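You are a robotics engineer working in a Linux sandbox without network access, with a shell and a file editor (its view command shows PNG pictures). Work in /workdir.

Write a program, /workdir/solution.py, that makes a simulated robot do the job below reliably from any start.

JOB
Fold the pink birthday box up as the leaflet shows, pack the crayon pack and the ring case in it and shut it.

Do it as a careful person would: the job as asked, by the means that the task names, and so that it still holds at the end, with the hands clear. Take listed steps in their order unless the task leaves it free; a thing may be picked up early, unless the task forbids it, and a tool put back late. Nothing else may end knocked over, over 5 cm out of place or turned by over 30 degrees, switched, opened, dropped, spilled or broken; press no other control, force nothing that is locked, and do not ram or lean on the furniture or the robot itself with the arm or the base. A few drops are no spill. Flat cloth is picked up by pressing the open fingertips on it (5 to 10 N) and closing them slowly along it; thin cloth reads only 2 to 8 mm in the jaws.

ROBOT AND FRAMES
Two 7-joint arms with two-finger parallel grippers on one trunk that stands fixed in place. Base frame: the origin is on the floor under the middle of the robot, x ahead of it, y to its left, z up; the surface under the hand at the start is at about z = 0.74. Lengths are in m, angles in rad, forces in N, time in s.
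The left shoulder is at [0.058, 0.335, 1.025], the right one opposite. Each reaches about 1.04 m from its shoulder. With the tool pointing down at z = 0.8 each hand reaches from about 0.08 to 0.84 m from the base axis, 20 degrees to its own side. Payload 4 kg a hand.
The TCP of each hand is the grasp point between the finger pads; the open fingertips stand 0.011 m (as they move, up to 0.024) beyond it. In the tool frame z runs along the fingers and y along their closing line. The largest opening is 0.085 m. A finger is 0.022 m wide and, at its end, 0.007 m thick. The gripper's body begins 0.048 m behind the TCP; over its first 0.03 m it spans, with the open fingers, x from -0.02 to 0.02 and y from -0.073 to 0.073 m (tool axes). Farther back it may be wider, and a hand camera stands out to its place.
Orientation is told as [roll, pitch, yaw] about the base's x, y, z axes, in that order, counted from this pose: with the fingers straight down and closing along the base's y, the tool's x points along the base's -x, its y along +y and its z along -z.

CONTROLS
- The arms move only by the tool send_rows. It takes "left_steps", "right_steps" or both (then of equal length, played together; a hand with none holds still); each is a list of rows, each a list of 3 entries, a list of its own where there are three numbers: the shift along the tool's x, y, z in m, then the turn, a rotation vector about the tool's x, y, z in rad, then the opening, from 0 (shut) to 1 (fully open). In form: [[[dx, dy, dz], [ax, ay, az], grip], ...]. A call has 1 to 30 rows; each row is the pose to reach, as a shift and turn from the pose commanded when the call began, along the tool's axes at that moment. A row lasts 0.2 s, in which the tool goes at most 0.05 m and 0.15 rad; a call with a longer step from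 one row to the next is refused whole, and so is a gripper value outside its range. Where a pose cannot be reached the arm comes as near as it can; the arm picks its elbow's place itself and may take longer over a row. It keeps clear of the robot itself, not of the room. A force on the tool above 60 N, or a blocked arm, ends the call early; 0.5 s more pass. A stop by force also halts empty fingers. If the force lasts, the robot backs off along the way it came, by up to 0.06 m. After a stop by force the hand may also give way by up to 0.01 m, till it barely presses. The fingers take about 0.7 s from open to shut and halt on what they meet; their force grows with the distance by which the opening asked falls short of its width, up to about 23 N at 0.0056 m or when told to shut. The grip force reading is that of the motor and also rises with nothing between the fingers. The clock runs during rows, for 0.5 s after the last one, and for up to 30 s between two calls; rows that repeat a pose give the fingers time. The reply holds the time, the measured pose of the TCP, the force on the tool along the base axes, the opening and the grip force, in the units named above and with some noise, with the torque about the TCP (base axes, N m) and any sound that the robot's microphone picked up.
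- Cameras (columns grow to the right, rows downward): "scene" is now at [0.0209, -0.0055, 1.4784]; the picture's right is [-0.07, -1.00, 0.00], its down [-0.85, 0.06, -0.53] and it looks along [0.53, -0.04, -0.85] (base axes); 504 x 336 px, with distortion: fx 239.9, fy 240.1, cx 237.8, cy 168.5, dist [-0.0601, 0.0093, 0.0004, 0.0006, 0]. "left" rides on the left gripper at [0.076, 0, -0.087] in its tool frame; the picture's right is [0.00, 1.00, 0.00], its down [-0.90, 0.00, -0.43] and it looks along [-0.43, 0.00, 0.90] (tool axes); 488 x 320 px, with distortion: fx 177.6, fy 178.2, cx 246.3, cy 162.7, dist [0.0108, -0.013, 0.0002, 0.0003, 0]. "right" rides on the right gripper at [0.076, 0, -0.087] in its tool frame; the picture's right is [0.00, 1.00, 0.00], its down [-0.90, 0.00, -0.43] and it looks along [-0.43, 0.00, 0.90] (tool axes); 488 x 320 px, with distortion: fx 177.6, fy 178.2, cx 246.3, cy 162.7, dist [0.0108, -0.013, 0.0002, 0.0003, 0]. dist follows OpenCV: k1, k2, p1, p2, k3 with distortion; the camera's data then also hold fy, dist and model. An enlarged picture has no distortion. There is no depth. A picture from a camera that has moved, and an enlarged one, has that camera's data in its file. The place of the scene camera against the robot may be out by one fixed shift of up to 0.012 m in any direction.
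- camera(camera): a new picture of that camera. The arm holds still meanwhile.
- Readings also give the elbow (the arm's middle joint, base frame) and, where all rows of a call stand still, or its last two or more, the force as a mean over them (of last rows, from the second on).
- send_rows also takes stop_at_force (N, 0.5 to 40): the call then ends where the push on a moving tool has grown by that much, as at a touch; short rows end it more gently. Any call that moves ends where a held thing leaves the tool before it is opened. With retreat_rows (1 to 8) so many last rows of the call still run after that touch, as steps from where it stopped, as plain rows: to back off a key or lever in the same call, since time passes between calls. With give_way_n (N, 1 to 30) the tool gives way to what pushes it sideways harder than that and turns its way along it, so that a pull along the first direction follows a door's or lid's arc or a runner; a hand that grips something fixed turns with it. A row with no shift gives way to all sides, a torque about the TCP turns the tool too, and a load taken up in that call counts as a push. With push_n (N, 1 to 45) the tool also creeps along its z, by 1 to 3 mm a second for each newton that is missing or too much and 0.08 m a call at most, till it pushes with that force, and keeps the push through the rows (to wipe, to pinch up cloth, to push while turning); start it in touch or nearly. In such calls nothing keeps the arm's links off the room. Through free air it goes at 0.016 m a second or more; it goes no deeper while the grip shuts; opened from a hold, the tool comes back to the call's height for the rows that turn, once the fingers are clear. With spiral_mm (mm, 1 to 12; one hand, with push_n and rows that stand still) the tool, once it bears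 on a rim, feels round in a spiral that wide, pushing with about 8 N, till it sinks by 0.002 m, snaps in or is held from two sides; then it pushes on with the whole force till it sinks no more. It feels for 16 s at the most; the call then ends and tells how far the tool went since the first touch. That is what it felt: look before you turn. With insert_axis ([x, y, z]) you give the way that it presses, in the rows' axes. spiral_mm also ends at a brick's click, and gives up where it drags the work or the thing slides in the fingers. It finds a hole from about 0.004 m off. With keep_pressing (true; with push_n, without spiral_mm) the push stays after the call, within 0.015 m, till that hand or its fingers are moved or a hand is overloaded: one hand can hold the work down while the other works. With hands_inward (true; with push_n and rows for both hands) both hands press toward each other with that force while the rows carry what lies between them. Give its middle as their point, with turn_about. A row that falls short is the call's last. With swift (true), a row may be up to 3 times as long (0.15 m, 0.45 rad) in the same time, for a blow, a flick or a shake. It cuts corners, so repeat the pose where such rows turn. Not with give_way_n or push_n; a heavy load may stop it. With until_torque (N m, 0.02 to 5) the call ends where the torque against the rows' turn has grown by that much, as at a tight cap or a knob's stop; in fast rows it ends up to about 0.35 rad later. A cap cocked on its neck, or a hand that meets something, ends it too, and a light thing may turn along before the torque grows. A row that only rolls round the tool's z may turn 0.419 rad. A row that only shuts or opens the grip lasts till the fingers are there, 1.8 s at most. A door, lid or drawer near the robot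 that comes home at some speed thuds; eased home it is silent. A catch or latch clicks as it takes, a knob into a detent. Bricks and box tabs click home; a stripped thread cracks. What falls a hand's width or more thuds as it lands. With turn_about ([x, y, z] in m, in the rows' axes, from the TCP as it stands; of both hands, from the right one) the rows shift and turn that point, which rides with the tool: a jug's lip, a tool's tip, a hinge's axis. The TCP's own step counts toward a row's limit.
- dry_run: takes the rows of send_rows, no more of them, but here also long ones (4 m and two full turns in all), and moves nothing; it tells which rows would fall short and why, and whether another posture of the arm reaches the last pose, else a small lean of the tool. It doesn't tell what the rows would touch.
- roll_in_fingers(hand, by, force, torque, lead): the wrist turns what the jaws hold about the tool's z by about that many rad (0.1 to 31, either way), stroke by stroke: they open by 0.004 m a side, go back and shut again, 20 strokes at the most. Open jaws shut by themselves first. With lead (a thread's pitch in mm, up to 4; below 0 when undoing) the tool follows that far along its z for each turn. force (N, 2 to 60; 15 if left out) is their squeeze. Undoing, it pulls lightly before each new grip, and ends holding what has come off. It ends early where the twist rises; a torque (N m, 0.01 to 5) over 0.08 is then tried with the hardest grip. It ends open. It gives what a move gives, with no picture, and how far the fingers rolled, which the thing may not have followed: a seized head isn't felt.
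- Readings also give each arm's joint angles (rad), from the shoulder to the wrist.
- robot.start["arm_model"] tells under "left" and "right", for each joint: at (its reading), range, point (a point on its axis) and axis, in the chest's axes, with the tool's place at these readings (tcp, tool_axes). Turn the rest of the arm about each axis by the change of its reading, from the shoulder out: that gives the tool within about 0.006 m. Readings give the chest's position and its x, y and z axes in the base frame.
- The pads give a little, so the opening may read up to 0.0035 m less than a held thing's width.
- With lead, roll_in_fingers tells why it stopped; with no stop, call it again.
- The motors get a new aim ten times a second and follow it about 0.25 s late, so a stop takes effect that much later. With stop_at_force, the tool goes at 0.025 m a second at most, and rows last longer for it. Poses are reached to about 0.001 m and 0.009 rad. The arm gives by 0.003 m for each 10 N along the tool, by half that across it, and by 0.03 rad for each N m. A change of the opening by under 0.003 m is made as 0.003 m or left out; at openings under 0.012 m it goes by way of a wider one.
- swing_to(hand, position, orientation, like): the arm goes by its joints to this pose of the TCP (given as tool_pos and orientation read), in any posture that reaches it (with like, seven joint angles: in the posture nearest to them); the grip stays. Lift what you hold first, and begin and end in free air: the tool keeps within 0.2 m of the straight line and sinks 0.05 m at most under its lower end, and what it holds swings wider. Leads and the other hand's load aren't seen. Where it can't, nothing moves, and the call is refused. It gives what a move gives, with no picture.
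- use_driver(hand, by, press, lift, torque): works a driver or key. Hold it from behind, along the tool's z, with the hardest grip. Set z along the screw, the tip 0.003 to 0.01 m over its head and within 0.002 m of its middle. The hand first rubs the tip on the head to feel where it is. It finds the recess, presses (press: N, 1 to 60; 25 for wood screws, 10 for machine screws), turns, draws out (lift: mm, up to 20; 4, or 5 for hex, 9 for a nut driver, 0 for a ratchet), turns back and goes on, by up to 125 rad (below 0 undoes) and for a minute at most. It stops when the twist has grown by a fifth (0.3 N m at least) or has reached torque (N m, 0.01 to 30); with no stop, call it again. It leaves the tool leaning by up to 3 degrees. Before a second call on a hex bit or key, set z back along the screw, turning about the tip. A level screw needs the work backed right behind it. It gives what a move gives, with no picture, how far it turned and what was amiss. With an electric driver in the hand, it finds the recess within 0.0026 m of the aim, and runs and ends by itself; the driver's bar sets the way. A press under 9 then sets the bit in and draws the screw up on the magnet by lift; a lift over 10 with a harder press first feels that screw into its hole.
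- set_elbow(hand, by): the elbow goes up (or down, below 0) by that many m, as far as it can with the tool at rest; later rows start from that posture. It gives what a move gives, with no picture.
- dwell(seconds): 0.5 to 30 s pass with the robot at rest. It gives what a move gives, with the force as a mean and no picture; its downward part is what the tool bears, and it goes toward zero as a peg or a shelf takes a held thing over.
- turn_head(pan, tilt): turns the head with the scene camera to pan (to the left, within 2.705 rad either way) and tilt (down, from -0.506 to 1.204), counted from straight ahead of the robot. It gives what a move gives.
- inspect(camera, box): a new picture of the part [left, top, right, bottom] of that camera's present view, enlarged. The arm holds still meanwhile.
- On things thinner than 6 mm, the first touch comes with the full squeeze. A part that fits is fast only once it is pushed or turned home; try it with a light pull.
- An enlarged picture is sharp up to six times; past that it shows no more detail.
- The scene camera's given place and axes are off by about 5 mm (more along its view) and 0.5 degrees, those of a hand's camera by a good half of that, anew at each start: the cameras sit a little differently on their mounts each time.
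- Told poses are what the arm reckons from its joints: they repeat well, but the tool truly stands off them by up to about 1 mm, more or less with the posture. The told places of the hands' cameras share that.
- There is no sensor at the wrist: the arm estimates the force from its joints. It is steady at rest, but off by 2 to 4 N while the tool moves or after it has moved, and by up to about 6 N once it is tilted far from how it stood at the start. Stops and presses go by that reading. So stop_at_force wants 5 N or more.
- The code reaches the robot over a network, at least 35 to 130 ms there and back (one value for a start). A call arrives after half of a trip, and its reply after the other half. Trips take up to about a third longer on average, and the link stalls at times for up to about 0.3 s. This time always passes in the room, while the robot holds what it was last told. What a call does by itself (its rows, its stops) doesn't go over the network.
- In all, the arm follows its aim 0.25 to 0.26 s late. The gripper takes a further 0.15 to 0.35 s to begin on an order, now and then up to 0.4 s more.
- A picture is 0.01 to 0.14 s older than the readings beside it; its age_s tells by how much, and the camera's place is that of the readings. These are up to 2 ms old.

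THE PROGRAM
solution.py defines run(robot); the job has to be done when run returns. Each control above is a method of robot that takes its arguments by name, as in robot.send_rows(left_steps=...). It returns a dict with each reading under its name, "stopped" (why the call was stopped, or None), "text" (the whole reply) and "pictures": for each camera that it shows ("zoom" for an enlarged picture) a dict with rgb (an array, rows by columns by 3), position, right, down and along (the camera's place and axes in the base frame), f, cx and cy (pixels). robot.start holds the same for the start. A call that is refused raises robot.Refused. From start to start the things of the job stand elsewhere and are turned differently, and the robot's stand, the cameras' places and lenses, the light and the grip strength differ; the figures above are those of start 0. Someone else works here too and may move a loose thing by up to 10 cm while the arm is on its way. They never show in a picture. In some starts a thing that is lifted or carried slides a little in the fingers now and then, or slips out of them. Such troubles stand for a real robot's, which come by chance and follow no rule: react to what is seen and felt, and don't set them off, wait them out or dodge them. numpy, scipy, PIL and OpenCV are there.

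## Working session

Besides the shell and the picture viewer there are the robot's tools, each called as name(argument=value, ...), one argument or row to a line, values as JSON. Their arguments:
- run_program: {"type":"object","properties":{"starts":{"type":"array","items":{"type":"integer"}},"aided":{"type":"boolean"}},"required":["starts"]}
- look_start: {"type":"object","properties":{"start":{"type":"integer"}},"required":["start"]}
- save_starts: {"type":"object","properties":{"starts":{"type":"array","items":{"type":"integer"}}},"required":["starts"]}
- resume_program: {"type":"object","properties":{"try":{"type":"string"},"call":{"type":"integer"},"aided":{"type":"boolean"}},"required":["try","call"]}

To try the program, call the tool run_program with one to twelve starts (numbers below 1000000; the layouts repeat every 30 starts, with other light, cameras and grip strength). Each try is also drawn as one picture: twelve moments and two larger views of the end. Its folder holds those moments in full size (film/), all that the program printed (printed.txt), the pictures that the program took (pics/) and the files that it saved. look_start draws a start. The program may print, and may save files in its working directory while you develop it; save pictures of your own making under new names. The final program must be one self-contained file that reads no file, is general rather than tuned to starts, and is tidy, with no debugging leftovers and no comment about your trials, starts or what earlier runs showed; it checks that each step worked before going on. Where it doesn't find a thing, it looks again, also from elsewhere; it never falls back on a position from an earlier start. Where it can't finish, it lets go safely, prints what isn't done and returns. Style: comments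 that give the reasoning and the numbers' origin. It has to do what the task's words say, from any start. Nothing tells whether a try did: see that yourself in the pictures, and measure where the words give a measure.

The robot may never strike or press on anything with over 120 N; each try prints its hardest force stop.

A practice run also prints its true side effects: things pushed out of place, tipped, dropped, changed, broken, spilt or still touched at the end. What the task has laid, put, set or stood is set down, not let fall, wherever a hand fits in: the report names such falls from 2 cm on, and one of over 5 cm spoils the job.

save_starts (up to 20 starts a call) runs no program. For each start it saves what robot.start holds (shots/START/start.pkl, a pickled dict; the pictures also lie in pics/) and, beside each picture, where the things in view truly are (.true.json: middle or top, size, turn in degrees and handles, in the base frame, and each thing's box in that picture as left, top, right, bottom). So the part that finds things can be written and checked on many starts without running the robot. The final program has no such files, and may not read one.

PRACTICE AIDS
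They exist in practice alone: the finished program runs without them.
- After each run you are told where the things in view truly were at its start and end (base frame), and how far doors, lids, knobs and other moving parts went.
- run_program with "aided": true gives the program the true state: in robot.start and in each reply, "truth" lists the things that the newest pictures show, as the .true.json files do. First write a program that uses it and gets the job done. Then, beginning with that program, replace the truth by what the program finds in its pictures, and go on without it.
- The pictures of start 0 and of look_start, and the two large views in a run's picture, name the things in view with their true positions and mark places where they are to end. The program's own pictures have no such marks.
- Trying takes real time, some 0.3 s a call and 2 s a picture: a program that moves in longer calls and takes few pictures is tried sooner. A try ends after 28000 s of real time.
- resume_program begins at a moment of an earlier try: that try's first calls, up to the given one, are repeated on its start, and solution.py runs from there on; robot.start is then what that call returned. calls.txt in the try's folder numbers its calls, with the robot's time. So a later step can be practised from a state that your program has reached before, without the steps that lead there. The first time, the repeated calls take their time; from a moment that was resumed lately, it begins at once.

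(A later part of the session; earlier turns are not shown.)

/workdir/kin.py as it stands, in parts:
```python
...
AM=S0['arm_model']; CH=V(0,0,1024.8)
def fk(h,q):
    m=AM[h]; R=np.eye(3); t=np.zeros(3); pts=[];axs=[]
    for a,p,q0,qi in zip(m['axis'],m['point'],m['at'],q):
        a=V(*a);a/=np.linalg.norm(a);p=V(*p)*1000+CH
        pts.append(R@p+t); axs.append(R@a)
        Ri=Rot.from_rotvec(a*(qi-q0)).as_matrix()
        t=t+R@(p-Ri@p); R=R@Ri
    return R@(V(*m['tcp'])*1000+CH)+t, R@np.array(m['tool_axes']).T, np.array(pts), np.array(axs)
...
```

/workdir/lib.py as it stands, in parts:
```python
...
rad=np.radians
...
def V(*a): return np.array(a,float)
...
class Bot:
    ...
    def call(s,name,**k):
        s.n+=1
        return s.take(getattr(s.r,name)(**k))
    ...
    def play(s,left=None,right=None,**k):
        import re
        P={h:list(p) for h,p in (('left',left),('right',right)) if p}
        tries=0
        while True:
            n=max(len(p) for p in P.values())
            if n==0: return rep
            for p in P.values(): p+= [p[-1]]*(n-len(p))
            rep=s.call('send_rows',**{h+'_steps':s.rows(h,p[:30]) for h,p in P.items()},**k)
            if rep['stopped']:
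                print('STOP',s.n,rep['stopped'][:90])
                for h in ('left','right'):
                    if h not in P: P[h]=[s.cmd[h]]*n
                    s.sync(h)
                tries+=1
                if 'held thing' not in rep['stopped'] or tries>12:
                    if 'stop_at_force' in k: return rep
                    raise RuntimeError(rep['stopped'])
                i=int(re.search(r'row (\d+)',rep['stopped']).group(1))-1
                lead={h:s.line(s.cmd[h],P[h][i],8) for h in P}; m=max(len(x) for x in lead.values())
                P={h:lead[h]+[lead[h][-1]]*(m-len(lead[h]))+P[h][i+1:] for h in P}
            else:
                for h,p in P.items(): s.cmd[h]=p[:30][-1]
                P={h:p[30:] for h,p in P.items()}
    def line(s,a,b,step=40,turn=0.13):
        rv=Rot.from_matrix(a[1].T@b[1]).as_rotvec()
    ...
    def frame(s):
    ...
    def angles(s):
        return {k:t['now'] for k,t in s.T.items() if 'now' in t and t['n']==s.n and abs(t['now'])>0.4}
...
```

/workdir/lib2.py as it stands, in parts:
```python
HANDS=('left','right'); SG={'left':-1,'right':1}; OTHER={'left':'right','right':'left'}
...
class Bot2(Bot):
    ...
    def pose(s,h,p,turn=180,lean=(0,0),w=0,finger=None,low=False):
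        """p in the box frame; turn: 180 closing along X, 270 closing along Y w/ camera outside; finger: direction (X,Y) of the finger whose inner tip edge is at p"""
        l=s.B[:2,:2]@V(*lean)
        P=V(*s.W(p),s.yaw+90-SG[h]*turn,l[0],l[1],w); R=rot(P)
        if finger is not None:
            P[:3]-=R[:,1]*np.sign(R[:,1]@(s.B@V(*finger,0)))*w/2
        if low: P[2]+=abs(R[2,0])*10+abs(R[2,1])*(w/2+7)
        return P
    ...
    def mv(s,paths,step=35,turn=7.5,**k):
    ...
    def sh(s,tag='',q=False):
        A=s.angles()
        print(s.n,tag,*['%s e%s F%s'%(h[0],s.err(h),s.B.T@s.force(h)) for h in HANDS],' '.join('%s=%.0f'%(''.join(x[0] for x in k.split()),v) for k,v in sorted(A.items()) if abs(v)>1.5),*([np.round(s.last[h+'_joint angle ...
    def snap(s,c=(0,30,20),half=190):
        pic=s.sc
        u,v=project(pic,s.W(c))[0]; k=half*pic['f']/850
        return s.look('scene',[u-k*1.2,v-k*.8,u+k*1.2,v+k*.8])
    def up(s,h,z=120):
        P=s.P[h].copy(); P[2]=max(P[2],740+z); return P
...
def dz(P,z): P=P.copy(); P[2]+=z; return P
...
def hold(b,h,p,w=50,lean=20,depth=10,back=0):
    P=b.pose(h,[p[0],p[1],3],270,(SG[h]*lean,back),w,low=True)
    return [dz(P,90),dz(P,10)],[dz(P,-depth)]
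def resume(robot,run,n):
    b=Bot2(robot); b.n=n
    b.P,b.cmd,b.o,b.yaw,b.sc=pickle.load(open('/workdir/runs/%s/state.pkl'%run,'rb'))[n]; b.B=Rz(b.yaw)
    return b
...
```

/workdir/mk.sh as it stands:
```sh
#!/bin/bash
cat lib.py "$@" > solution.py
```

resume_program(
  try="026_start21",
  call=105,
  aided=true,
)

```text
start 21: the program ran to its end; ended at 251 s after 13 calls; force stops 0; side effects: party box lid is still touched; picture: runs/027_start21/film.png
truly, at the start (base frame, m): pink birthday box middle [0.436, 0.011, 0.741], turned -81.0 degrees; crayon pack middle [0.588, -0.187, 0.748], turned 174.0 degrees; pink birthday box inside top [0.438, 0.012, 0.743], turned -81.0 degrees; ring case middle [0.516, 0.233, 0.753], turned -3.0 degrees; pink birthday box right side middle [0.453, -0.094, 0.741], turned to -0.0 degrees (shut 90.0, open 0.0); pink birthday box right front ear middle [0.362, -0.109, 0.741], turned to -0.0 degrees (shut 90.0, open 0.0); pink birthday box left side middle [0.42, 0.117, 0.741], turned to -0.0 degrees (shut 90.0, open 0.0); pink birthday box right back ear middle [0.544, -0.08, 0.741], turned to 0.0 degrees (shut 90.0, open 0.0); pink birthday box left back ear middle [0.51, 0.132, 0.741], turned to 0.0 degrees (shut 90.0, open 0.0); pink birthday box left front ear middle [0.328, 0.103, 0.741], turned to -0.0 degrees (shut 90.0, open 0.0); pink birthday box front wall middle [0.345, -0.003, 0.741], turned to -0.0 degrees (shut 90.0, open 0.0); pink birthday box wall top middle [0.317, -0.008, 0.741], turned to -0.0 degrees (shut 90.0, open 0.0); pink birthday box back wall middle [0.528, 0.026, 0.741], turned to -0.0 degrees (shut 90.0, open 0.0); pink birthday box inner wall middle [0.289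, -0.012, 0.741], turned to -0.0 degrees (shut 90.0, open 0.0); pink birthday box right lid wing middle [0.632, -0.055, 0.741], turned to 0.0 degrees (shut 90.0, open 0.0); pink birthday box left lid wing middle [0.601, 0.135, 0.741], turned to 0.0 degrees (shut 90.0, open 0.0)
truly, at the end (base frame, m): pink birthday box middle [0.339, -0.005, 0.742], turned -80.0 degrees; crayon pack middle [0.588, -0.187, 0.748], turned 174.0 degrees; pink birthday box inside top [0.341, -0.004, 0.743], turned -80.0 degrees; ring case middle [0.516, 0.233, 0.753], turned -3.0 degrees; pink birthday box left lid wing middle [0.507, 0.098, 0.76], turned to 99.5 degrees (shut 90.0, open 0.0); pink birthday box lid middle [0.516, 0.025, 0.741], turned to 0.1 degrees (shut 90.0, open 0.0); pink birthday box lid flap middle [0.595, 0.038, 0.75], turned to 24.7 degrees (shut 90.0, open 0.0); pink birthday box right lid wing middle [0.531, -0.048, 0.76], turned to 98.7 degrees (shut 90.0, open 0.0); pink birthday box back wall middle [0.43, 0.011, 0.741], turned to -0.1 degrees (shut 90.0, open 0.0); pink birthday box left back ear middle [0.393, 0.059, 0.768], turned to 88.6 degrees (shut 90.0, open 0.0); pink birthday box right back ear middle [0.41, -0.047, 0.768], turned to 90.7 degrees (shut 90.0, open 0.0); pink birthday box left side middle [0.326, 0.076, 0.767], turned to 88.8 degrees (shut 90.0, open 0.0); pink birthday box right side middle [0.353, -0.086, 0.767], turned to 88.8 degrees (shut 90.0, open 0.0); pink birthday box left front ear middle [0.268, 0.037, 0.768], turned to 89.6 degrees (shut 90.0, open 0.0); pink birthday box inner wall middle [0.28, -0.014, 0.769], turned to 100.9 degrees (shut 90.0, open 0.0); pink birthday box wall top middle [0.277, -0.015, 0.793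], turned to 78.1 degrees (shut 90.0, open 0.0)
truly, parts that move: pink birthday box right side turns from 90 (shut) to 0 (open) degrees: -0 at the start, -0 to 88.8 on the way, 88.8 at the end; pink birthday box right front ear turns from 90 (shut) to 0 (open) degrees: -0 at the start, -0 to 90 on the way, 89.6 at the end; pink birthday box left side turns from 90 (shut) to 0 (open) degrees: -0 at the start, -0 to 88.8 on the way, 88.8 at the end; pink birthday box right back ear turns from 90 (shut) to 0 (open) degrees: 0 at the start, 0 to 90.8 on the way, 90.7 at the end; pink birthday box left back ear turns from 90 (shut) to 0 (open) degrees: 0 at the start, 0 to 88.8 on the way, 88.6 at the end; pink birthday box left front ear turns from 90 (shut) to 0 (open) degrees: -0 at the start, -0 to 90 on the way, 89.6 at the end; pink birthday box front wall turns from 90 (shut) to 0 (open) degrees: -0 at the start, -0 to 90.6 on the way, 89.7 at the end; pink birthday box wall top turns from 90 (shut) to 0 (open) degrees: -0 at the start, -0 to 80.2 on the way, 78.1 at the end
[341.  -6. 740.] -79.72666935837071 [0.339, -0.005, 0.742] -80.0
lid flap {'name': 'pink birthday box lid flap', 'centre': [0.592, 0.038, 0.755], 'handles': [[0.603, 0.04, 0.764]], 'moves': 'turns', 'axis': [0.17, -0.99, 0.0], 'pivot': [0.576, 0.035, 0.741], 'now': 40.6, 'shut_open': [90.0, 0.0], 'n': 106}
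lid {'name': 'pink birthday box lid', 'centre': [0.516, 0.025, 0.741], 'moves': 'turns', 'axis': [0.17, -0.99, 0.0], 'pivot': [0.455, 0.015, 0.741], 'now': 0.1, 'shut_open': [90.0, 0.0], 'n': 106}
back wall {'name': 'pink birthday box back wall', 'centre': [0.43, 0.011, 0.741], 'moves': 'turns', 'axis': [0.17, -0.99, 0.0], 'pivot': [0.405, 0.006, 0.742], 'now': -0.1, 'shut_open': [90.0, 0.0], 'n': 106}
107 52 l e[ 1.5 -0.1  9.4] F[-2.7 -5.8 20.8] r e[1.9 4.7 3. ] F[1.7 8.3 3. ] iw=101 lbe=89 lfe=90 llw=100 ls=89 lf=48 rbe=91 rlw=99 rs=89 wt=78 [ 0.1  0.8 -0.4  1.8 -0.1  0.3 -2.1] [ 0.5  1.  -0.1  1.1  0.1  1.1 -2. ]
0.0855
109 61 l e[ 1.5 -0.1  9.4] F[-2.6 -5.7 20.5] r e[2.4 5.1 4.2] F[1.3 6.4 3.3] iw=101 lbe=89 lfe=90 llw=100 ls=89 lf=56 rbe=91 rlw=99 rs=89 wt=78 [ 0.1  0.8 -0.4  1.8 -0.1  0.3 -2.1] [ 0.5  1.  -0.1  1.1  0.1  1.1 -2. ]
0.0855
111 70 l e[ 1.5 -0.   9.4] F[-2.6 -5.6 20.7] r e[0.2 0.3 0.8] F[-1.2 -0.7  0.1] iw=101 lbe=89 lfe=90 llw=100 ls=89 lf=25 rbe=91 rlw=99 rs=89 wt=78 [ 0.1  0.8 -0.4  1.8 -0.1  0.3 -2.1] [ 0.5  1.  -0.1  1.1  0.   1.2 -2. ]
0.0772
113 79 l e[ 1.5 -0.   9.4] F[-2.5 -5.6 20.7] r e[ 0.6 -0.2 -0.3] F[-1.7  0.4  0.5] iw=101 lbe=89 lfe=90 llw=100 ls=89 lf=25 rbe=91 rlw=99 rs=89 wt=78 [ 0.1  0.8 -0.4  1.8 -0.1  0.3 -2.1] [ 0.5  1.  -0.1  1.   0.   1.2 -2. ]
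0.0634
115 88 l e[ 1.5 -0.   9.4] F[-2.6 -5.6 20.7] r e[-0.1 -0.1 -0. ] F[-1.9 -0.4 -0.9] iw=101 lbe=89 lfe=90 llw=100 ls=89 lf=25 rbe=91 rlw=99 rs=89 wt=78 [ 0.1  0.8 -0.4  1.8 -0.1  0.3 -2.1] [ 0.5  1.1 -0.1  0.9  0.   1.3 -2. ]
0.0492
117 97 l e[ 1.5 -0.   9.4] F[-2.5 -5.6 20.6] r e[0.1 0.2 0.3] F[-0.7 -0.7  0.1] iw=101 lbe=89 lfe=90 llw=100 ls=89 lf=25 rbe=91 rlw=99 rs=89 wt=78 [ 0.1  0.8 -0.4  1.8 -0.1  0.3 -2.1] [ 0.5  1.1 -0.1  0.8  0.   1.4 -2. ]
0.0343
```

```bash
cd /workdir && cat > lid.py <<'EOF'
def fold_flap(b,h,hinge,out,length,end,turn,holdpose,bite=6.0,wait=4,lean1=20,back_to=75,inset=11):
    out=V(*out); o=OTHER[h]
    def dzp(d,z,lean=3.5,w=85): return b.pose(h,[*(V(*hinge)+out*d),z],turn,out*lean,w,finger=out)
    def at(a,r,lean=3.5,w=85,n=0.,z0=0.):
        a=rad(a); return dzp(r*np.cos(a)+n*np.sin(a),z0+r*np.sin(a)+n*(1-np.cos(a)),lean,w)
    A=at(0,length+7,z0=-1.2)
    b.mv({o:holdpose[0],h:[dz(A,90),dz(A,12)]}); b.mv({o:holdpose[1],h:[A,A]},step=7)
    b.mv({h:[at(0,length-bite,z0=-1.2)]},step=5); b.sh('bite')
    b.mv({h:[at(a,length-bite) for a in (2,5,9,14,20,27,35,42,42)]},step=8); b.sh('lift')
    b.mv({h:[at(30,length+2),at(15,length+7),dzp(length+7,3)]},step=12); b.sh('off')
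    L=[dzp(length*np.cos(rad(a))+1.5*np.sin(rad(a))-np.interp(a,[30,75],[4,0]),max(3,length*np.sin(rad(a))+1.5-inset),3.5,np.interp(a,[65,100],[85,30])) for a in range(18,82,9)]
    b.mv({h:L},step=8); b.sh('up')
    L=[at(a,length-inset,np.interp(a,[80,130],[3.5,lean1]),np.interp(a,[65,100],[85,30]),1.5) for a in list(np.arange(90,end,9))+[end]]
    b.mv({h:L+[L[-1]]*int(wait*5)},step=12); b.sh('bent')
    back=[at(a,length-inset,lean1,30,1.5) for a in np.arange(end-20,back_to+5,-20)]+[at(back_to,length-inset+2,lean1,30,1.5)]
    b.mv({h:back+[dz(back[-1],30)]},step=20); b.sh('rel')
def lidpt(tb,tl,r,n=1.5):
    d=lambda a:V(np.cos(rad(a)),np.sin(rad(a)))
    return V(66.5,1.5)+51.2*d(tb)+r*d(tb+tl)+n*d(tb+tl-90)
def lid1(b,h='right',X=20):
    o=OTHER[h]; out=V(0,1)
    yz=lambda p,lean=3.5,w=85: b.pose(h,[X,*p],270,out*lean,w,finger=out)
    T=lambda z: b.pose(o,[SG[o]*68,-65,z],270,(SG[o]*30,0),0,low=True)
    A=yz((250,1))
    b.mv({o:[b.up(o,130),T(130),T(66)],h:[b.up(h,100),dz(A,90),dz(A,12)]}); b.mv({o:[T(45)],h:[A,A]},step=7); b.sh('hold',1)
    b.mv({h:[yz((237,1))]},step=5); b.sh('bite')
    b.mv({h:[yz(lidpt(0,a,119,0.5)) for a in (1,3,6,10,15,20,25,30,35,35)]},step=10); b.sh('lift')
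    b.mv({h:[yz(lidpt(0,25,128)),yz(lidpt(0,12,133)),yz((251,8),12)]},step=15); b.sh('off')
    b.snap((0,100,40))
    for tb,tl in ((2,14),(10,17),(20,20),(30,24),(40,28),(50,32),(60,35),(70,38),(80,42),(87,48),(88,55),(88,62)):
        a=tb+tl; lean=12
        if a<90-lean: p=lidpt(tb,tl,124.3)-15*V(np.sin(rad(lean)),np.cos(rad(lean)))-V(np.interp(a,[30,75],[4,0]),0)
        else: p=lidpt(tb,tl,109.3)
        b.mv({h:[yz(p,lean,np.interp(a,[95,130],[85,30]))]},step=12); b.sh((tb,tl))
    b.snap((0,30,60))
    b.mv({o:[T(70),b.pose(o,[SG[o]*150,-65,100],270,(SG[o]*20,0),0)]}); b.sh('unheld')
    for tb,tl in ((88,68),(88,74),(88,80),(89,85),(90,90),(90,94)):
        b.mv({h:[yz(lidpt(tb,tl,109.3),12,30)]},step=6); b.sh((tb,tl))
    b.call('dwell',seconds=3)
    b.mv({h:[dz(b.P[h],15)]},step=5); b.sh('rel')
    b.mv({h:[dz(b.P[h],100),b.pose(h,[SG[h]*160,0,170],270,w=30)]}); b.call('dwell',seconds=5); b.snap((0,30,40),130); b.sh('end')
EOF
cat > e9.py <<'EOF'
def run(robot):
    b=resume(robot,'026_start21',101); b.snap(); b.frame(); print(b.o,b.yaw)
    fold_flap(b,'right',[25,240.5],[0,1],42.5,182,270,hold(b,'left',[-35,165],w=0),back_to=90)
    b.mv({h:[b.up(h,120),b.pose(h,[SG[h]*150,100,140],270,w=0)] for h in HANDS}); b.snap(); b.frame(); print(b.o,b.yaw); b.sh('flap',1)
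    lid1(b)
EOF
./mk.sh lib2.py front.py lid.py e9.py
```

```text
(no output)
```

resume_program(
  try="026_start21",
  call=101,
  aided=true,
)

```text
start 21: the program ran to its end; ended at 309 s after 43 calls; force stops 0; side effects: none; picture: runs/028_start21/film.png
truly, at the start (base frame, m): pink birthday box middle [0.436, 0.011, 0.741], turned -81.0 degrees; crayon pack middle [0.588, -0.187, 0.748], turned 174.0 degrees; pink birthday box inside top [0.438, 0.012, 0.743], turned -81.0 degrees; ring case middle [0.516, 0.233, 0.753], turned -3.0 degrees; pink birthday box right side middle [0.453, -0.094, 0.741], turned to -0.0 degrees (shut 90.0, open 0.0); pink birthday box right front ear middle [0.362, -0.109, 0.741], turned to -0.0 degrees (shut 90.0, open 0.0); pink birthday box left side middle [0.42, 0.117, 0.741], turned to -0.0 degrees (shut 90.0, open 0.0); pink birthday box right back ear middle [0.544, -0.08, 0.741], turned to 0.0 degrees (shut 90.0, open 0.0); pink birthday box left back ear middle [0.51, 0.132, 0.741], turned to 0.0 degrees (shut 90.0, open 0.0); pink birthday box left front ear middle [0.328, 0.103, 0.741], turned to -0.0 degrees (shut 90.0, open 0.0); pink birthday box front wall middle [0.345, -0.003, 0.741], turned to -0.0 degrees (shut 90.0, open 0.0); pink birthday box wall top middle [0.317, -0.008, 0.741], turned to -0.0 degrees (shut 90.0, open 0.0); pink birthday box back wall middle [0.528, 0.026, 0.741], turned to -0.0 degrees (shut 90.0, open 0.0); pink birthday box inner wall middle [0.289, -0.012, 0.741], turned to -0.0 degrees (shut 90.0, open 0.0); pink birthday box right lid wing middle [0.632, -0.055, 0.741], turned to 0.0 degrees (shut 90.0, open 0.0); pink birthday box left lid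 wing middle [0.601, 0.135, 0.741], turned to 0.0 degrees (shut 90.0, open 0.0)
truly, at the end (base frame, m): pink birthday box middle [0.339, -0.004, 0.742], turned -81.0 degrees; crayon pack middle [0.588, -0.187, 0.748], turned 174.0 degrees; pink birthday box inside top [0.341, -0.004, 0.743], turned -81.0 degrees; ring case middle [0.516, 0.233, 0.753], turned -3.0 degrees; pink birthday box left side middle [0.326, 0.076, 0.767], turned to 88.8 degrees (shut 90.0, open 0.0); pink birthday box left front ear middle [0.268, 0.037, 0.768], turned to 89.6 degrees (shut 90.0, open 0.0); pink birthday box wall top middle [0.276, -0.015, 0.793], turned to 78.1 degrees (shut 90.0, open 0.0); pink birthday box inner wall middle [0.28, -0.014, 0.769], turned to 100.9 degrees (shut 90.0, open 0.0); pink birthday box front wall middle [0.273, -0.015, 0.767], turned to 89.6 degrees (shut 90.0, open 0.0); pink birthday box left back ear middle [0.393, 0.059, 0.768], turned to 88.6 degrees (shut 90.0, open 0.0); pink birthday box right side middle [0.352, -0.085, 0.767], turned to 88.8 degrees (shut 90.0, open 0.0); pink birthday box right back ear middle [0.41, -0.047, 0.768], turned to 90.7 degrees (shut 90.0, open 0.0); pink birthday box right front ear middle [0.285, -0.067, 0.768], turned to 89.6 degrees (shut 90.0, open 0.0); pink birthday box back wall middle [0.43, 0.011, 0.742], turned to -0.1 degrees (shut 90.0, open 0.0); pink birthday box right lid wing middle [0.531, -0.048, 0.76], turned to 98.7 degrees (shut 90.0, open 0.0); pink birthday box left lid wing middle [0.507, 0.098, 0.76], turned to 99.5 degrees (shut 90.0, open 0.0)
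truly, parts that move: pink birthday box right side turns from 90 (shut) to 0 (open) degrees: -0 at the start, -0 to 88.8 on the way, 88.8 at the end; pink birthday box right front ear turns from 90 (shut) to 0 (open) degrees: -0 at the start, -0 to 90 on the way, 89.6 at the end; pink birthday box left side turns from 90 (shut) to 0 (open) degrees: -0 at the start, -0 to 88.8 on the way, 88.8 at the end; pink birthday box right back ear turns from 90 (shut) to 0 (open) degrees: 0 at the start, 0 to 90.8 on the way, 90.7 at the end; pink birthday box left back ear turns from 90 (shut) to 0 (open) degrees: 0 at the start, 0 to 88.8 on the way, 88.6 at the end; pink birthday box left front ear turns from 90 (shut) to 0 (open) degrees: -0 at the start, -0 to 90 on the way, 89.6 at the end; pink birthday box front wall turns from 90 (shut) to 0 (open) degrees: -0 at the start, -0 to 90.6 on the way, 89.6 at the end; pink birthday box wall top turns from 90 (shut) to 0 (open) degrees: -0 at the start, -0 to 80.2 on the way, 78.1 at the end

125 (50, 32) l e[ 2.7  2.7 33.1] F[ 0.7 -0.8  2.3] r e[ 0.5 -0.2 25.6] F[-0.3  0.7 -0.5] fw=90 iw=101 lbe=89 lfe=90 ls=89 rbe=91 rfe=90 rlw=99 rs=89 wt=78
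126 (60, 35) l e[ 2.7  2.7 33.1] F[ 0.7 -0.8  2.3] r e[ 0.6  0.3 25.6] F[-0.2  0.6 -0.4] fw=90 iw=101 lbe=89 lfe=90 ls=89 rbe=91 rfe=90 rlw=99 rs=89 wt=78
127 (70, 38) l e[ 2.6  2.8 33.1] F[ 0.7 -0.7  2.2] r e[ 0.6  0.2 26.1] F[-1.2  1.   0.2] fw=90 iw=101 lbe=89 lfe=90 ls=89 rbe=91 rfe=90 rlw=99 rs=89 wt=78
128 (80, 42) l e[ 2.6  2.8 33.1] F[ 0.7 -0.8  2.2] r e[ 0.6  0.5 25.6] F[-1.7 -0.  -0.2] fw=90 iw=101 lbe=89 lfe=90 llw=100 ls=89 rbe=91 rfe=90 rlw=99 rs=89 wt=78
129 (87, 48) l e[ 2.6  2.8 33.1] F[ 0.7 -0.8  2.2] r e[-0.   0.8 25.6] F[0.4 0.7 0.2] fw=90 iw=101 lbe=89 lfe=90 llw=100 ls=89 rbe=91 rfe=90 rlw=99 rs=89 wt=78
130 (88, 55) l e[ 2.7  2.8 33.1] F[ 0.7 -0.7  2.2] r e[ 0.5 -0.3 26. ] F[-1.2  1.3  0.2] fw=90 iw=101 lbe=89 lfe=90 llw=100 ls=89 rbe=91 rfe=90 rlw=99 rs=89 wt=78
131 (88, 62) l e[ 2.6  2.8 33.1] F[ 0.7 -0.8  2.2] r e[ 0.3  0.3 25.4] F[-0.2 -0.1  0.5] fw=90 iw=101 lbe=89 lfe=90 llw=100 ls=89 rbe=91 rfe=90 rlw=99 rs=89 wt=78
133 unheld l e[ 3.6  3.9 34.2] F[0.  0.6 1.8] r e[ 0.4  0.4 25.7] F[-0.1 -0.6  0.1] fw=90 iw=101 lbe=89 lfe=90 ls=89 rbe=91 rfe=90 rlw=99 rs=89 wt=78
134 (88, 68) l e[ 3.3  3.5 34.2] F[-0.4  0.7  0.9] r e[ 0.5 -0.  25.2] F[-0.1  0.8 -0.1] fw=90 iw=101 lbe=89 lfe=90 ls=89 rbe=91 rfe=90 rlw=99 rs=89 wt=78
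135 (88, 74) l e[ 3.3  3.6 34.2] F[-0.4  0.6  0.9] r e[-0.1 -0.  25.6] F[-1.5  0.2  0.5] fw=90 iw=101 lbe=89 lfe=90 ls=89 rbe=91 rfe=90 rlw=99 rs=89 wt=78
136 (88, 80) l e[ 3.3  3.5 34.2] F[-0.4  0.7  0.9] r e[ 0.4  0.1 26.2] F[-1.1  1.9  0.7] fw=90 iw=101 lbe=89 lfe=90 ls=89 rbe=91 rfe=90 rlw=99 rs=89 wt=78
137 (89, 85) l e[ 3.3  3.6 34.2] F[-0.4  0.7  0.9] r e[-0.2  0.3 25.9] F[-0.6  0.6  0.7] fw=90 iw=101 lbe=89 lfe=90 ls=89 rbe=91 rfe=90 rlw=99 rs=89 wt=78
138 (90, 90) l e[ 3.3  3.6 34.2] F[-0.4  0.7  0.9] r e[ 0.3  0.1 25. ] F[-0.8  0.   1. ] fw=90 iw=101 lbe=89 lfe=90 ls=89 rbe=91 rfe=90 rlw=99 rs=89 wt=78
139 (90, 94) l e[ 3.3  3.5 34.2] F[-0.4  0.7  0.9] r e[ 0.3  0.7 25.4] F[-0.3 -0.1  1.6] fw=90 iw=101 lbe=89 lfe=90 ls=89 rbe=91 rfe=90 rlw=99 rs=89 wt=78
141 rel l e[ 3.3  3.5 34.2] F[-0.4  0.7  0.9] r e[-0.1  0.7 25.9] F[-1.9 -1.7 -1.4] fw=90 iw=101 lbe=89 lfe=90 ls=89 rbe=91 rfe=90 rlw=99 rs=89 wt=78
144 end l e[ 3.3  3.5 34.1] F[0.2 0.1 1. ] r e[ 0.3 -0.2 25.1] F[-1.1  0.3  0.8] fw=90 iw=101 lbe=89 lfe=90 llw=100 ls=89 rbe=91 rfe=90 rlw=99 rs=89 wt=78
```

```bash
cd /workdir && head -22 runs/028_start21/printed.txt | cut -c1-220
```

```text
[341.  -6. 740.] -79.72666935837071
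105 bite l e[1.1 0.3 9.5] F[-3.8 -6.1 21.4] r e[1.6 5.3 1.7] F[ 0.1  9.5 -0.8] iw=101 lbe=89 lfe=90 llw=100 ls=89 rbe=91 rlw=99 rs=89 wt=78
106 lift l e[1.4 0.  9.5] F[-2.8 -6.1 21.3] r e[2.1 4.  2. ] F[0.7 6.7 0.7] iw=101 lbe=89 lfe=90 llw=100 ls=89 lf=38 rbe=91 rlw=99 rs=89 wt=78
107 off l e[1.4 0.  9.5] F[-2.9 -6.  21.2] r e[0.3 0.4 0.5] F[-1.2  0.   0.6] iw=101 lbe=89 lfe=90 llw=100 ls=89 lf=14 rbe=91 rlw=99 rs=89 wt=78
108 up l e[1.4 0.1 9.5] F[-2.8 -5.9 21.1] r e[0.3 2.  3.1] F[-0.7  3.4  2. ] iw=101 lbe=89 lfe=90 llw=100 ls=89 lf=75 rbe=91 rlw=99 rs=89 wt=78
110 bent l e[1.5 0.2 9.5] F[-2.7 -5.7 20.7] r e[0.  1.5 3.9] F[-2.5  1.2  5. ] iw=101 lbe=89 lfe=90 llw=100 ls=89 lf=172 rbe=91 rlw=99 rs=89 wt=78
111 rel l e[1.5 0.2 9.5] F[-2.7 -5.7 20.7] r e[ 0.2 -0.2  0.6] F[-0.8 -1.  -1.3] iw=101 lbe=89 lfe=90 llw=100 ls=89 lf=100 rbe=91 rlw=99 rs=89 wt=78
[339.  -4. 740.] -80.5
113 flap l e[0.7 0.8 0.1] F[-0.5  0.4  1.2] r e[ 0.3 -0.4  0.2] F[-2.1  1.6  0.3] lbe=89 lfe=90 llw=100 ls=89 lf=100 rbe=91 rfe=90 rlw=99 rs=89 wt=78 [ 0.3  0.4 -0.2  1.9  0.1  0.9 -2.3] [ 0.4  0.5 -0.1  1.7  0.1  0.9 -1
  ! 114 left hand out of reach, approached as far as the arm can row 9 (row 9: joint 4 at its end (1 is at the shoulder); short by 0.022 m and 0.0 rad)
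  ! 115 left hand out of reach, approached as far as the arm can row 3 (row 3: joint 4 at its end (1 is at the shoulder); short by 0.006 m and 0.0 rad)
115 hold l e[ 2.6  2.7 33. ] F[ 0.1 -0.5  2.9] r e[ 0.5  0.9 25.7] F[-1.4 -0.5  1.7] fw=90 iw=101 lbe=89 lfe=90 llw=100 ls=89 lf=100 rbe=91 rlw=99 wt=78 [-0.3  1.  -1.5  2.5 -1.4 -0.7 -1. ] [ 0.5  1.  -0.1  1.2  0.1  1.1
116 bite l e[ 2.7  2.8 33.1] F[ 0.2 -0.6  2.9] r e[-0.1  0.6 25.9] F[-0.4  0.7  0.3] fw=90 iw=101 lbe=89 lfe=90 llw=100 ls=89 lf=100 rbe=91 rlw=99 wt=78
117 lift l e[ 2.7  2.8 33.1] F[ 0.1 -0.5  2.9] r e[ 0.6  0.3 26.3] F[-0.4  0.8 -0.5] fw=90 iw=101 lbe=89 lfe=90 llw=100 ls=89 lf=100 rbe=91 rlw=99 wt=78
118 off l e[ 2.6  3.  33.2] F[ 0.8 -0.7  2.2] r e[ 0.5  0.7 25.8] F[-0.8 -1.5  0.1] fw=90 iw=101 lbe=89 lfe=90 llw=100 ls=89 lf=100 rfe=90 rlw=99 wt=78
120 (2, 14) l e[ 2.7  2.7 33.1] F[ 0.8 -0.8  2.2] r e[ 0.1 -0.2 26. ] F[-0.4  0.6  0.5] fw=90 iw=101 lbe=89 lfe=90 llw=100 ls=89 lf=100 rbe=91 rlw=99 wt=78
121 (10, 17) l e[ 2.6  2.9 33.1] F[ 0.8 -0.8  2.2] r e[ 0.3  0.2 25.6] F[-1.1 -0.4 -0.9] fw=90 iw=101 lbe=89 lfe=90 llw=100 ls=89 lf=100 rbe=91 rlw=99 wt=78
122 (20, 20) l e[ 2.6  2.8 33.1] F[ 0.8 -0.8  2.2] r e[ 0.1 -0.  26. ] F[-0.6  1.4 -0.6] fw=90 iw=101 lbe=89 lfe=90 llw=100 ls=89 lf=100 rbe=91 rlw=99 wt=78
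123 (30, 24) l e[ 2.6  2.9 33.1] F[ 0.8 -0.7  2.2] r e[-0.1  0.4 26.5] F[-0.3  1.  -1. ] fw=90 iw=101 lbe=89 lfe=90 ls=89 lf=100 rbe=91 rfe=90 rlw=99 wt=78
124 (40, 28) l e[ 2.6  2.8 33.1] F[ 0.8 -0.8  2.2] r e[ 0.7  0.4 26.3] F[-0.3  0.2 -1.1] fw=90 iw=101 lbe=89 lfe=90 ls=89 rbe=91 rfe=90 rlw=99 rs=89 wt=78
125 (50, 32) l e[ 2.7  2.7 33.1] F[ 0.7 -0.8  2.3] r e[ 0.5 -0.2 25.6] F[-0.3  0.7 -0.5] fw=90 iw=101 lbe=89 lfe=90 ls=89 rbe=91 rfe=90 rlw=99 rs=89 wt=78
126 (60, 35) l e[ 2.7  2.7 33.1] F[ 0.7 -0.8  2.3] r e[ 0.6  0.3 25.6] F[-0.2  0.6 -0.4] fw=90 iw=101 lbe=89 lfe=90 ls=89 rbe=91 rfe=90 rlw=99 rs=89 wt=78
```

```bash
cd /workdir && python3 - <<'EOF'
import re
s=open('lib.py').read()
s=s.replace("""            else:
                for h,p in P.items(): s.cmd[h]=p[:30][-1]
""","""            else:
                short=[k+': '+str(v) for k,v in rep.items() if 'approached' in k]
                if short: raise RuntimeError(short)
                for h,p in P.items(): s.cmd[h]=p[:30][-1]
""")
open('lib.py','w').write(s)
EOF
cat > e9.py <<'EOF'
def run(robot):
    b=resume(robot,'028_start21',112); b.snap(); b.frame(); print(b.o,b.yaw)
    h='right'
    P=b.pose(h,[6,-63,30],270,w=40)
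    b.mv({h:[dz(P,110),P]}); P[6]=0; b.mv({h:[P]*5}); b.sh('pinch',1)
    Q=P.copy(); Q[:3]+=b.B@V(0,75,0)
    b.mv({h:[Q]},step=15); Q[6]=50; b.mv({h:[Q]*4+[dz(Q,110)]}); b.o+=b.B@V(0,75,0)
    b.mv({h:[b.pose(h,[SG[h]*150,100,140],270,w=0)] for h in HANDS}); b.snap(); b.frame(); print(b.o,b.yaw)
    lid1(b)
EOF
./mk.sh lib2.py front.py lid.py e9.py; python3 - <<'EOF'
from kin import *
for h in ('left','right'):
    m=AM[h]; print(m['range']); p,R,pts,axs=fk(h,m['at']); print(p); print(pts); print(np.round(axs,2))
    print([np.linalg.norm(pts[i]-pts[j]) for i,j in((1,3),(3,5))],np.linalg.norm(pts[5]-p))
EOF
```

```text
[[-3.05433, 3.05433], [-2.19911, 2.19911], [-3.05433, 3.05433], [0.03491, 2.53073], [-3.05433, 3.05433], [-2.04204, 2.04204], [-3.05433, 3.05433]]
[495.9 222.9 990.8]
[[  60.   330.   896.4]
 [  58.   335.  1024.8]
 [ 161.3  382.3 1202. ]
 [ 263.9  418.7 1382.1]
 [ 416.8  287.3 1328.9]
 [ 495.9  222.9 1300.3]
 [ 495.9  222.8 1132.9]]
[[ 0.   0.  -1. ]
 [-0.4  0.9  0. ]
 [ 0.5  0.2  0.8]
 [ 0.5  0.8 -0.5]
 [ 0.8 -0.6 -0.3]
 [ 0.6  0.8  0. ]
 [ 0.   0.  -1. ]]
[np.float64(420.7894841841939), np.float64(314.4087785033999)] 309.5
[[-3.05433, 3.05433], [-2.19911, 2.19911], [-3.05433, 3.05433], [0.03491, 2.53073], [-3.05433, 3.05433], [-2.04204, 2.04204], [-3.05433, 3.05433]]
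[ 497.6 -217.1 1018.3]
[[  60.  -330.   896.4]
 [  58.4 -335.1 1024.8]
 [ 154.6 -372.3 1208.3]
 [ 249.9 -398.3 1394.1]
 [ 413.  -275.8 1351. ]
 [ 497.4 -216.1 1327.8]
 [ 497.4 -216.6 1160.4]]
[[ 0.   0.   1. ]
 [ 0.3  0.9  0. ]
 [-0.5  0.1 -0.9]
 [-0.5  0.8  0.4]
 [-0.8 -0.6  0.2]
 [-0.6  0.8 -0. ]
 [-0.   0.   1. ]]
[np.float64(420.77188594296547), np.float64(314.40225826160986)] 309.50168012468043
```

resume_program(
  try="028_start21",
  call=112,
  aided=true,
)

```text
start 21: the program ran to its end; ended at 317 s after 38 calls; force stops 0; side effects: none; picture: runs/029_start21/film.png
truly, at the start (base frame, m): pink birthday box middle [0.436, 0.011, 0.741], turned -81.0 degrees; crayon pack middle [0.588, -0.187, 0.748], turned 174.0 degrees; pink birthday box inside top [0.438, 0.012, 0.743], turned -81.0 degrees; ring case middle [0.516, 0.233, 0.753], turned -3.0 degrees; pink birthday box right side middle [0.453, -0.094, 0.741], turned to -0.0 degrees (shut 90.0, open 0.0); pink birthday box right front ear middle [0.362, -0.109, 0.741], turned to -0.0 degrees (shut 90.0, open 0.0); pink birthday box left side middle [0.42, 0.117, 0.741], turned to -0.0 degrees (shut 90.0, open 0.0); pink birthday box right back ear middle [0.544, -0.08, 0.741], turned to 0.0 degrees (shut 90.0, open 0.0); pink birthday box left back ear middle [0.51, 0.132, 0.741], turned to 0.0 degrees (shut 90.0, open 0.0); pink birthday box left front ear middle [0.328, 0.103, 0.741], turned to -0.0 degrees (shut 90.0, open 0.0); pink birthday box front wall middle [0.345, -0.003, 0.741], turned to -0.0 degrees (shut 90.0, open 0.0); pink birthday box wall top middle [0.317, -0.008, 0.741], turned to -0.0 degrees (shut 90.0, open 0.0); pink birthday box back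 wall middle [0.528, 0.026, 0.741], turned to -0.0 degrees (shut 90.0, open 0.0); pink birthday box inner wall middle [0.289, -0.012, 0.741], turned to -0.0 degrees (shut 90.0, open 0.0); pink birthday box right lid wing middle [0.632, -0.055, 0.741], turned to 0.0 degrees (shut 90.0, open 0.0); pink birthday box left lid wing middle [0.601, 0.135, 0.741], turned to 0.0 degrees (shut 90.0, open 0.0)
truly, at the end (base frame, m): pink birthday box middle [0.413, 0.007, 0.742], turned -81.0 degrees; crayon pack middle [0.588, -0.187, 0.748], turned 174.0 degrees; pink birthday box inside top [0.414, 0.007, 0.743], turned -81.0 degrees; ring case middle [0.516, 0.233, 0.753], turned -3.0 degrees; pink birthday box left side middle [0.4, 0.088, 0.767], turned to 88.8 degrees (shut 90.0, open 0.0); pink birthday box left front ear middle [0.342, 0.049, 0.768], turned to 89.6 degrees (shut 90.0, open 0.0); pink birthday box wall top middle [0.35, -0.003, 0.793], turned to 79.1 degrees (shut 90.0, open 0.0); pink birthday box right side middle [0.425, -0.074, 0.767], turned to 88.8 degrees (shut 90.0, open 0.0); pink birthday box inner wall middle [0.354, -0.003, 0.769], turned to 100.0 degrees (shut 90.0, open 0.0); pink birthday box front wall middle [0.347, -0.004, 0.767], turned to 89.5 degrees (shut 90.0, open 0.0); pink birthday box left back ear middle [0.467, 0.069, 0.768], turned to 88.6 degrees (shut 90.0, open 0.0); pink birthday box right back ear middle [0.483, -0.036, 0.768], turned to 90.7 degrees (shut 90.0, open 0.0); pink birthday box right front ear middle [0.358, -0.055, 0.768], turned to 89.6 degrees (shut 90.0, open 0.0); pink birthday box back wall middle [0.504, 0.021, 0.742], turned to -0.2 degrees (shut 90.0, open 0.0); pink birthday box right lid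 wing middle [0.602, -0.039, 0.767], turned to 98.7 degrees (shut 90.0, open 0.0); pink birthday box left lid wing middle [0.579, 0.108, 0.766], turned to 99.5 degrees (shut 90.0, open 0.0)
truly, parts that move: pink birthday box right side turns from 90 (shut) to 0 (open) degrees: -0 at the start, -0 to 88.8 on the way, 88.8 at the end; pink birthday box right front ear turns from 90 (shut) to 0 (open) degrees: -0 at the start, -0 to 89.6 on the way, 89.6 at the end; pink birthday box left side turns from 90 (shut) to 0 (open) degrees: -0 at the start, -0 to 88.8 on the way, 88.8 at the end; pink birthday box right back ear turns from 90 (shut) to 0 (open) degrees: 0 at the start, 0 to 90.7 on the way, 90.7 at the end; pink birthday box left back ear turns from 90 (shut) to 0 (open) degrees: 0 at the start, 0 to 88.6 on the way, 88.6 at the end; pink birthday box left front ear turns from 90 (shut) to 0 (open) degrees: -0 at the start, -0 to 89.6 on the way, 89.6 at the end; pink birthday box front wall turns from 90 (shut) to 0 (open) degrees: -0 at the start, -0 to 90.5 on the way, 89.5 at the end; pink birthday box wall top turns from 90 (shut) to 0 (open) degrees: -0 at the start, -0 to 80 on the way, 79.1 at the end
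 ] F[-2.5 -2.3 27.9] r e[ 0.2 -0.5  0.5] F[-0.6  1.3 -0.7] fw=90 iw=100 lbe=89 llw=100 ls=89 l=6 lf=100 rbe=91 rlw=99 rs=89 wt=80
132 (60, 35) l e[1.1 1.4 9. ] F[-2.3 -2.  28. ] r e[-0.1 -0.3  0.4] F[-1.1 -0.2 -1.3] fw=90 iw=100 lbe=89 llw=100 ls=89 l=6 lf=100 rbe=91 rlw=99 rs=89 wt=80
133 (70, 38) l e[1.2 1.4 9.2] F[-2.4 -2.1 28. ] r e[ 0.6  0.  -0.4] F[-0.7  1.1 -0.5] fw=90 iw=100 lbe=89 llw=100 ls=89 l=6 lf=100 rbe=91 rlw=99 rs=89 wt=80
134 (80, 42) l e[1.2 1.4 9.2] F[-2.1 -2.1 27.5] r e[0.1 0.1 0.3] F[-0.9  0.9 -0.4] fw=90 iw=100 lbe=89 llw=100 ls=89 l=6 lf=100 rbe=91 rlw=99 rs=89 wt=80
135 (87, 48) l e[1.2 1.4 9.2] F[-2.5 -1.9 28.9] r e[ 0.1 -0.2  0.3] F[-0.9  0.9  0.4] fw=90 iw=100 lbe=89 llw=100 ls=89 l=6 lf=100 rbe=91 rlw=99 rs=89 wt=80
136 (88, 55) l e[1.3 1.3 9.2] F[-2.2 -1.9 28.5] r e[ 0.3  0.3 -0.1] F[-0.7  1.   1.6] fw=90 iw=100 lbe=89 llw=100 ls=89 l=6 lf=100 rbe=91 rlw=99 rs=89 wt=80
137 (88, 62) l e[1.3 1.3 9.2] F[-2.4 -1.8 28.7] r e[ 0.6 -0.5 -0.4] F[-0.6  1.3  0.5] fw=90 iw=100 lbe=89 llw=100 ls=89 l=6 lf=100 rbe=91 rlw=99 rs=89 wt=80
139 unheld l e[ 0.2  0.7 -0.5] F[-0.8 -0.4  0. ] r e[ 0.7 -0.  -0.2] F[-0.5  0.7  0.4] fw=90 iw=100 lbe=89 llw=100 ls=89 l=6 lf=100 rbe=91 rlw=99 rs=89 wt=79
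140 (88, 68) l e[ 0.6  0.1 -0.4] F[-0.5 -1.6  0.3] r e[ 0.3 -0.2 -0.4] F[-1.1  0.2  0.4] fw=90 iw=100 lbe=89 llw=100 ls=89 l=6 lf=100 rbe=91 rlw=99 rs=89 wt=79
141 (88, 74) l e[ 0.8 -0.1 -0.7] F[-0.5 -1.6  0.3] r e[ 0.2 -0.2 -0.8] F[-0.7 -0.4  0. ] fw=90 iw=100 lbe=89 llw=100 ls=89 l=6 lf=100 rbe=91 rlw=99 rs=89 wt=79
142 (88, 80) l e[ 0.7 -0.1 -0.7] F[-0.5 -1.6  0.3] r e[ 0.1  0.2 -0.5] F[-0.8 -0.3  0.2] fw=90 iw=100 lbe=89 llw=100 ls=89 l=6 lf=100 rbe=91 rlw=99 rs=89 wt=79
143 (89, 85) l e[ 0.7 -0.  -0.7] F[-0.5 -1.7  0.3] r e[-0.1  0.1 -0.8] F[-1.2  0.8  0.5] fw=90 iw=100 lbe=89 llw=100 ls=89 l=6 lf=100 rbe=91 rlw=99 rs=89 wt=79
144 (90, 90) l e[ 0.7 -0.  -0.7] F[-0.5 -1.6  0.3] r e[-0.   0.5 -0.3] F[ 0.5 -0.3  0.8] fw=90 iw=100 lbe=89 llw=100 ls=89 l=6 lf=100 rbe=91 rlw=99 rs=89 wt=79
145 (90, 94) l e[ 0.7 -0.  -0.7] F[-0.5 -1.6  0.3] r e[ 0.2  0.3 -0.3] F[-0.4 -0.8  1.4] fw=90 iw=100 lbe=89 llw=100 ls=89 l=6 lf=100 rbe=91 rlw=99 rs=89 wt=79
147 rel l e[ 0.7 -0.1 -0.7] F[-0.5 -1.5  0.3] r e[-0.   0.5 -0.2] F[-1.   0.4 -1.4] fw=90 iw=100 lbe=89 llw=100 ls=89 l=6 lf=100 rbe=91 rlw=99 rs=89 wt=79
150 end l e[ 0.7 -0.  -0.7] F[ 0.  -0.4  0.5] r e[ 0.3 -0.  -0. ] F[-1.9  0.1  0.6] fw=90 iw=100 lbe=89 lfe=90 llw=100 ls=89 rbe=91 rfe=90 rlw=99 rs=89 wt=79
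```

```bash
cd /workdir && head -16 runs/029_start21/printed.txt | cut -c1-220; ls runs/029_start21/pics | tail
```

```text
[339.  -4. 740.] -80.5
115 pinch l e[ 0.7  0.8 -0.4] F[-0.8 -1.6  1. ] r e[ 0.   0.2 -0.7] F[-0.2 -0.2  1.1] fw=90 iw=102 lbe=89 llw=100 ls=89 lf=100 rbe=91 rlw=99 rs=89 wt=78 [ 0.3  0.4 -0.2  1.9  0.1  0.9 -2.3] [ 0.9  0.6 -0.1  2.1  0.2  0.5
[414.   8. 740.] -80.82646455771811
121 hold l e[0.6 1.7 9.1] F[-3.3 -2.1 29.5] r e[0.3 0.2 0.3] F[-0.2  0.9  2.5] fw=90 iw=100 lbe=89 llw=100 ls=89 lf=100 rbe=91 rlw=99 rs=89 wt=79 [-0.2  0.7 -0.8  2.4 -0.5 -0.1 -1.6] [ 0.5  1.2 -0.1  0.8  0.1  1.2 -2. ]
122 bite l e[0.6 1.6 9.1] F[-3.3 -2.  29.9] r e[2.2 4.2 1.5] F[ 0.5  5.9 -0.1] fw=90 iw=100 lbe=89 llw=100 ls=89 lf=100 rbe=91 rlw=99 rs=89 wt=79
123 lift l e[0.6 1.3 9.1] F[-3.1 -2.4 29.6] r e[3.2 5.1 3.7] F[2.1 7.5 1.7] bw=9 fw=90 iw=100 lbe=89 llw=100 ls=89 l=23 lf=100 rbe=91 rlw=99 rs=89 wt=79
124 off l e[0.7 1.2 9. ] F[-3.2 -2.2 28.7] r e[0.3 0.4 0.9] F[ 0.3 -0.8 -0.1] fw=90 iw=100 lbe=89 llw=100 ls=89 l=3 lf=100 rbe=91 rlw=99 rs=89 wt=80
126 (2, 14) l e[0.9 1.3 9. ] F[-3.2 -2.1 28.9] r e[1.6 2.6 1.3] F[-0.1  4.4  0.7] fw=90 iw=100 lbe=89 llw=100 ls=89 l=7 lf=124 rbe=91 rlw=99 rs=89 wt=80
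127 (10, 17) l e[0.9 1.3 9. ] F[-2.9 -2.4 28.3] r e[0.1 0.1 0.8] F[-0.5  0.8 -1.3] fw=90 iw=100 lbe=89 llw=100 ls=89 l=6 lf=110 rbe=91 rlw=99 rs=89 wt=80
128 (20, 20) l e[1.  1.3 9. ] F[-2.7 -2.2 28. ] r e[0.2 0.2 0.6] F[-0.   0.5 -1.7] fw=90 iw=100 lbe=89 llw=100 ls=89 l=6 lf=100 rbe=91 rlw=99 rs=89 wt=80
129 (30, 24) l e[1.  1.3 9. ] F[-2.6 -2.  28.2] r e[ 0.4 -0.3  0.3] F[-0.2  0.8 -0.7] fw=90 iw=100 lbe=89 llw=100 ls=89 l=6 lf=100 rbe=91 rlw=99 rs=89 wt=80
130 (40, 28) l e[1.  1.3 9. ] F[-2.6 -2.1 28.3] r e[0.6 0.1 0.6] F[-1.5  0.2 -0.7] fw=90 iw=100 lbe=89 llw=100 ls=89 l=6 lf=100 rbe=91 rlw=99 rs=89 wt=80
131 (50, 32) l e[1.1 1.4 9. ] F[-2.5 -2.3 27.9] r e[ 0.2 -0.5  0.5] F[-0.6  1.3 -0.7] fw=90 iw=100 lbe=89 llw=100 ls=89 l=6 lf=100 rbe=91 rlw=99 rs=89 wt=80
132 (60, 35) l e[1.1 1.4 9. ] F[-2.3 -2.  28. ] r e[-0.1 -0.3  0.4] F[-1.1 -0.2 -1.3] fw=90 iw=100 lbe=89 llw=100 ls=89 l=6 lf=100 rbe=91 rlw=99 rs=89 wt=80
133 (70, 38) l e[1.2 1.4 9.2] F[-2.4 -2.1 28. ] r e[ 0.6  0.  -0.4] F[-0.7  1.1 -0.5] fw=90 iw=100 lbe=89 llw=100 ls=89 l=6 lf=100 rbe=91 rlw=99 rs=89 wt=80
134 (80, 42) l e[1.2 1.4 9.2] F[-2.1 -2.1 27.5] r e[0.1 0.1 0.3] F[-0.9  0.9 -0.4] fw=90 iw=100 lbe=89 llw=100 ls=89 l=6 lf=100 rbe=91 rlw=99 rs=89 wt=80
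148_zoom.json
148_zoom.png
155_zoom.json
155_zoom.png
162_zoom.json
162_zoom.png
176_zoom.json
176_zoom.png
189_zoom.json
189_zoom.png
```

```bash
cd /workdir && python3 - <<'EOF'
s=open('lid.py').read()
s=s.replace("A=yz((250,1))","A=yz((250,-1.2))").replace("yz((237,1))","yz((236,-1.2))").replace("T(45)","T(47)")
s=s.replace("for a in (1,3,6,10,15,20,25,30,35,35)]},step=10)","for a in (1,3,6,10,15,20,25,30,35,40,46,46,46,46)]},step=10)").replace("lidpt(0,a,119,0.5)","lidpt(0,a,118,1)")
s=s.replace("yz(lidpt(0,25,128)),yz(lidpt(0,12,133)),yz((251,8),12)","yz(lidpt(0,35,124)),yz(lidpt(0,20,130)),yz(lidpt(0,10,133)),yz((251,3),12)")
s=s.replace("((2,14),(10,17)","((0,8),(3,14),(10,17)")
open('lid.py','w').write(s)
s=open('lib2.py').read()
s=s.replace("for k,v in sorted(A.items()) if abs(v)>1.5)","for k,v in sorted(A.items()) if abs(v-s.seen.get(k,0))>1.5)")
s=s.replace("""if q else []))
""","""if q else []))
        s.seen.update({k:v for k,v in A.items() if abs(v-s.seen.get(k,0))>1.5})
    seen={}
""")
s=s.replace("A=s.angles()\n","A={k:t['now'] for k,t in s.T.items() if 'now' in t and t['n']==s.n}\n")
open('lib2.py','w').write(s)
EOF
cat > e9.py <<'EOF'
def run(robot):
    b=resume(robot,'029_start21',118); b.snap(); b.frame(); print(b.o,b.yaw)
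    lid1(b)
EOF
./mk.sh lib2.py front.py lid.py e9.py; sed -n 112,122p runs/029_start21/calls.txt
```

```text
112 260.6 s send_rows
113 260.6 s inspect
114 263.4 s send_rows
115 264.9 s send_rows
116 266.7 s send_rows
117 269.0 s send_rows
118 271.1 s send_rows
119 271.1 s inspect
120 273.7 s send_rows
121 275.0 s send_rows
122 276.2 s send_rows
```

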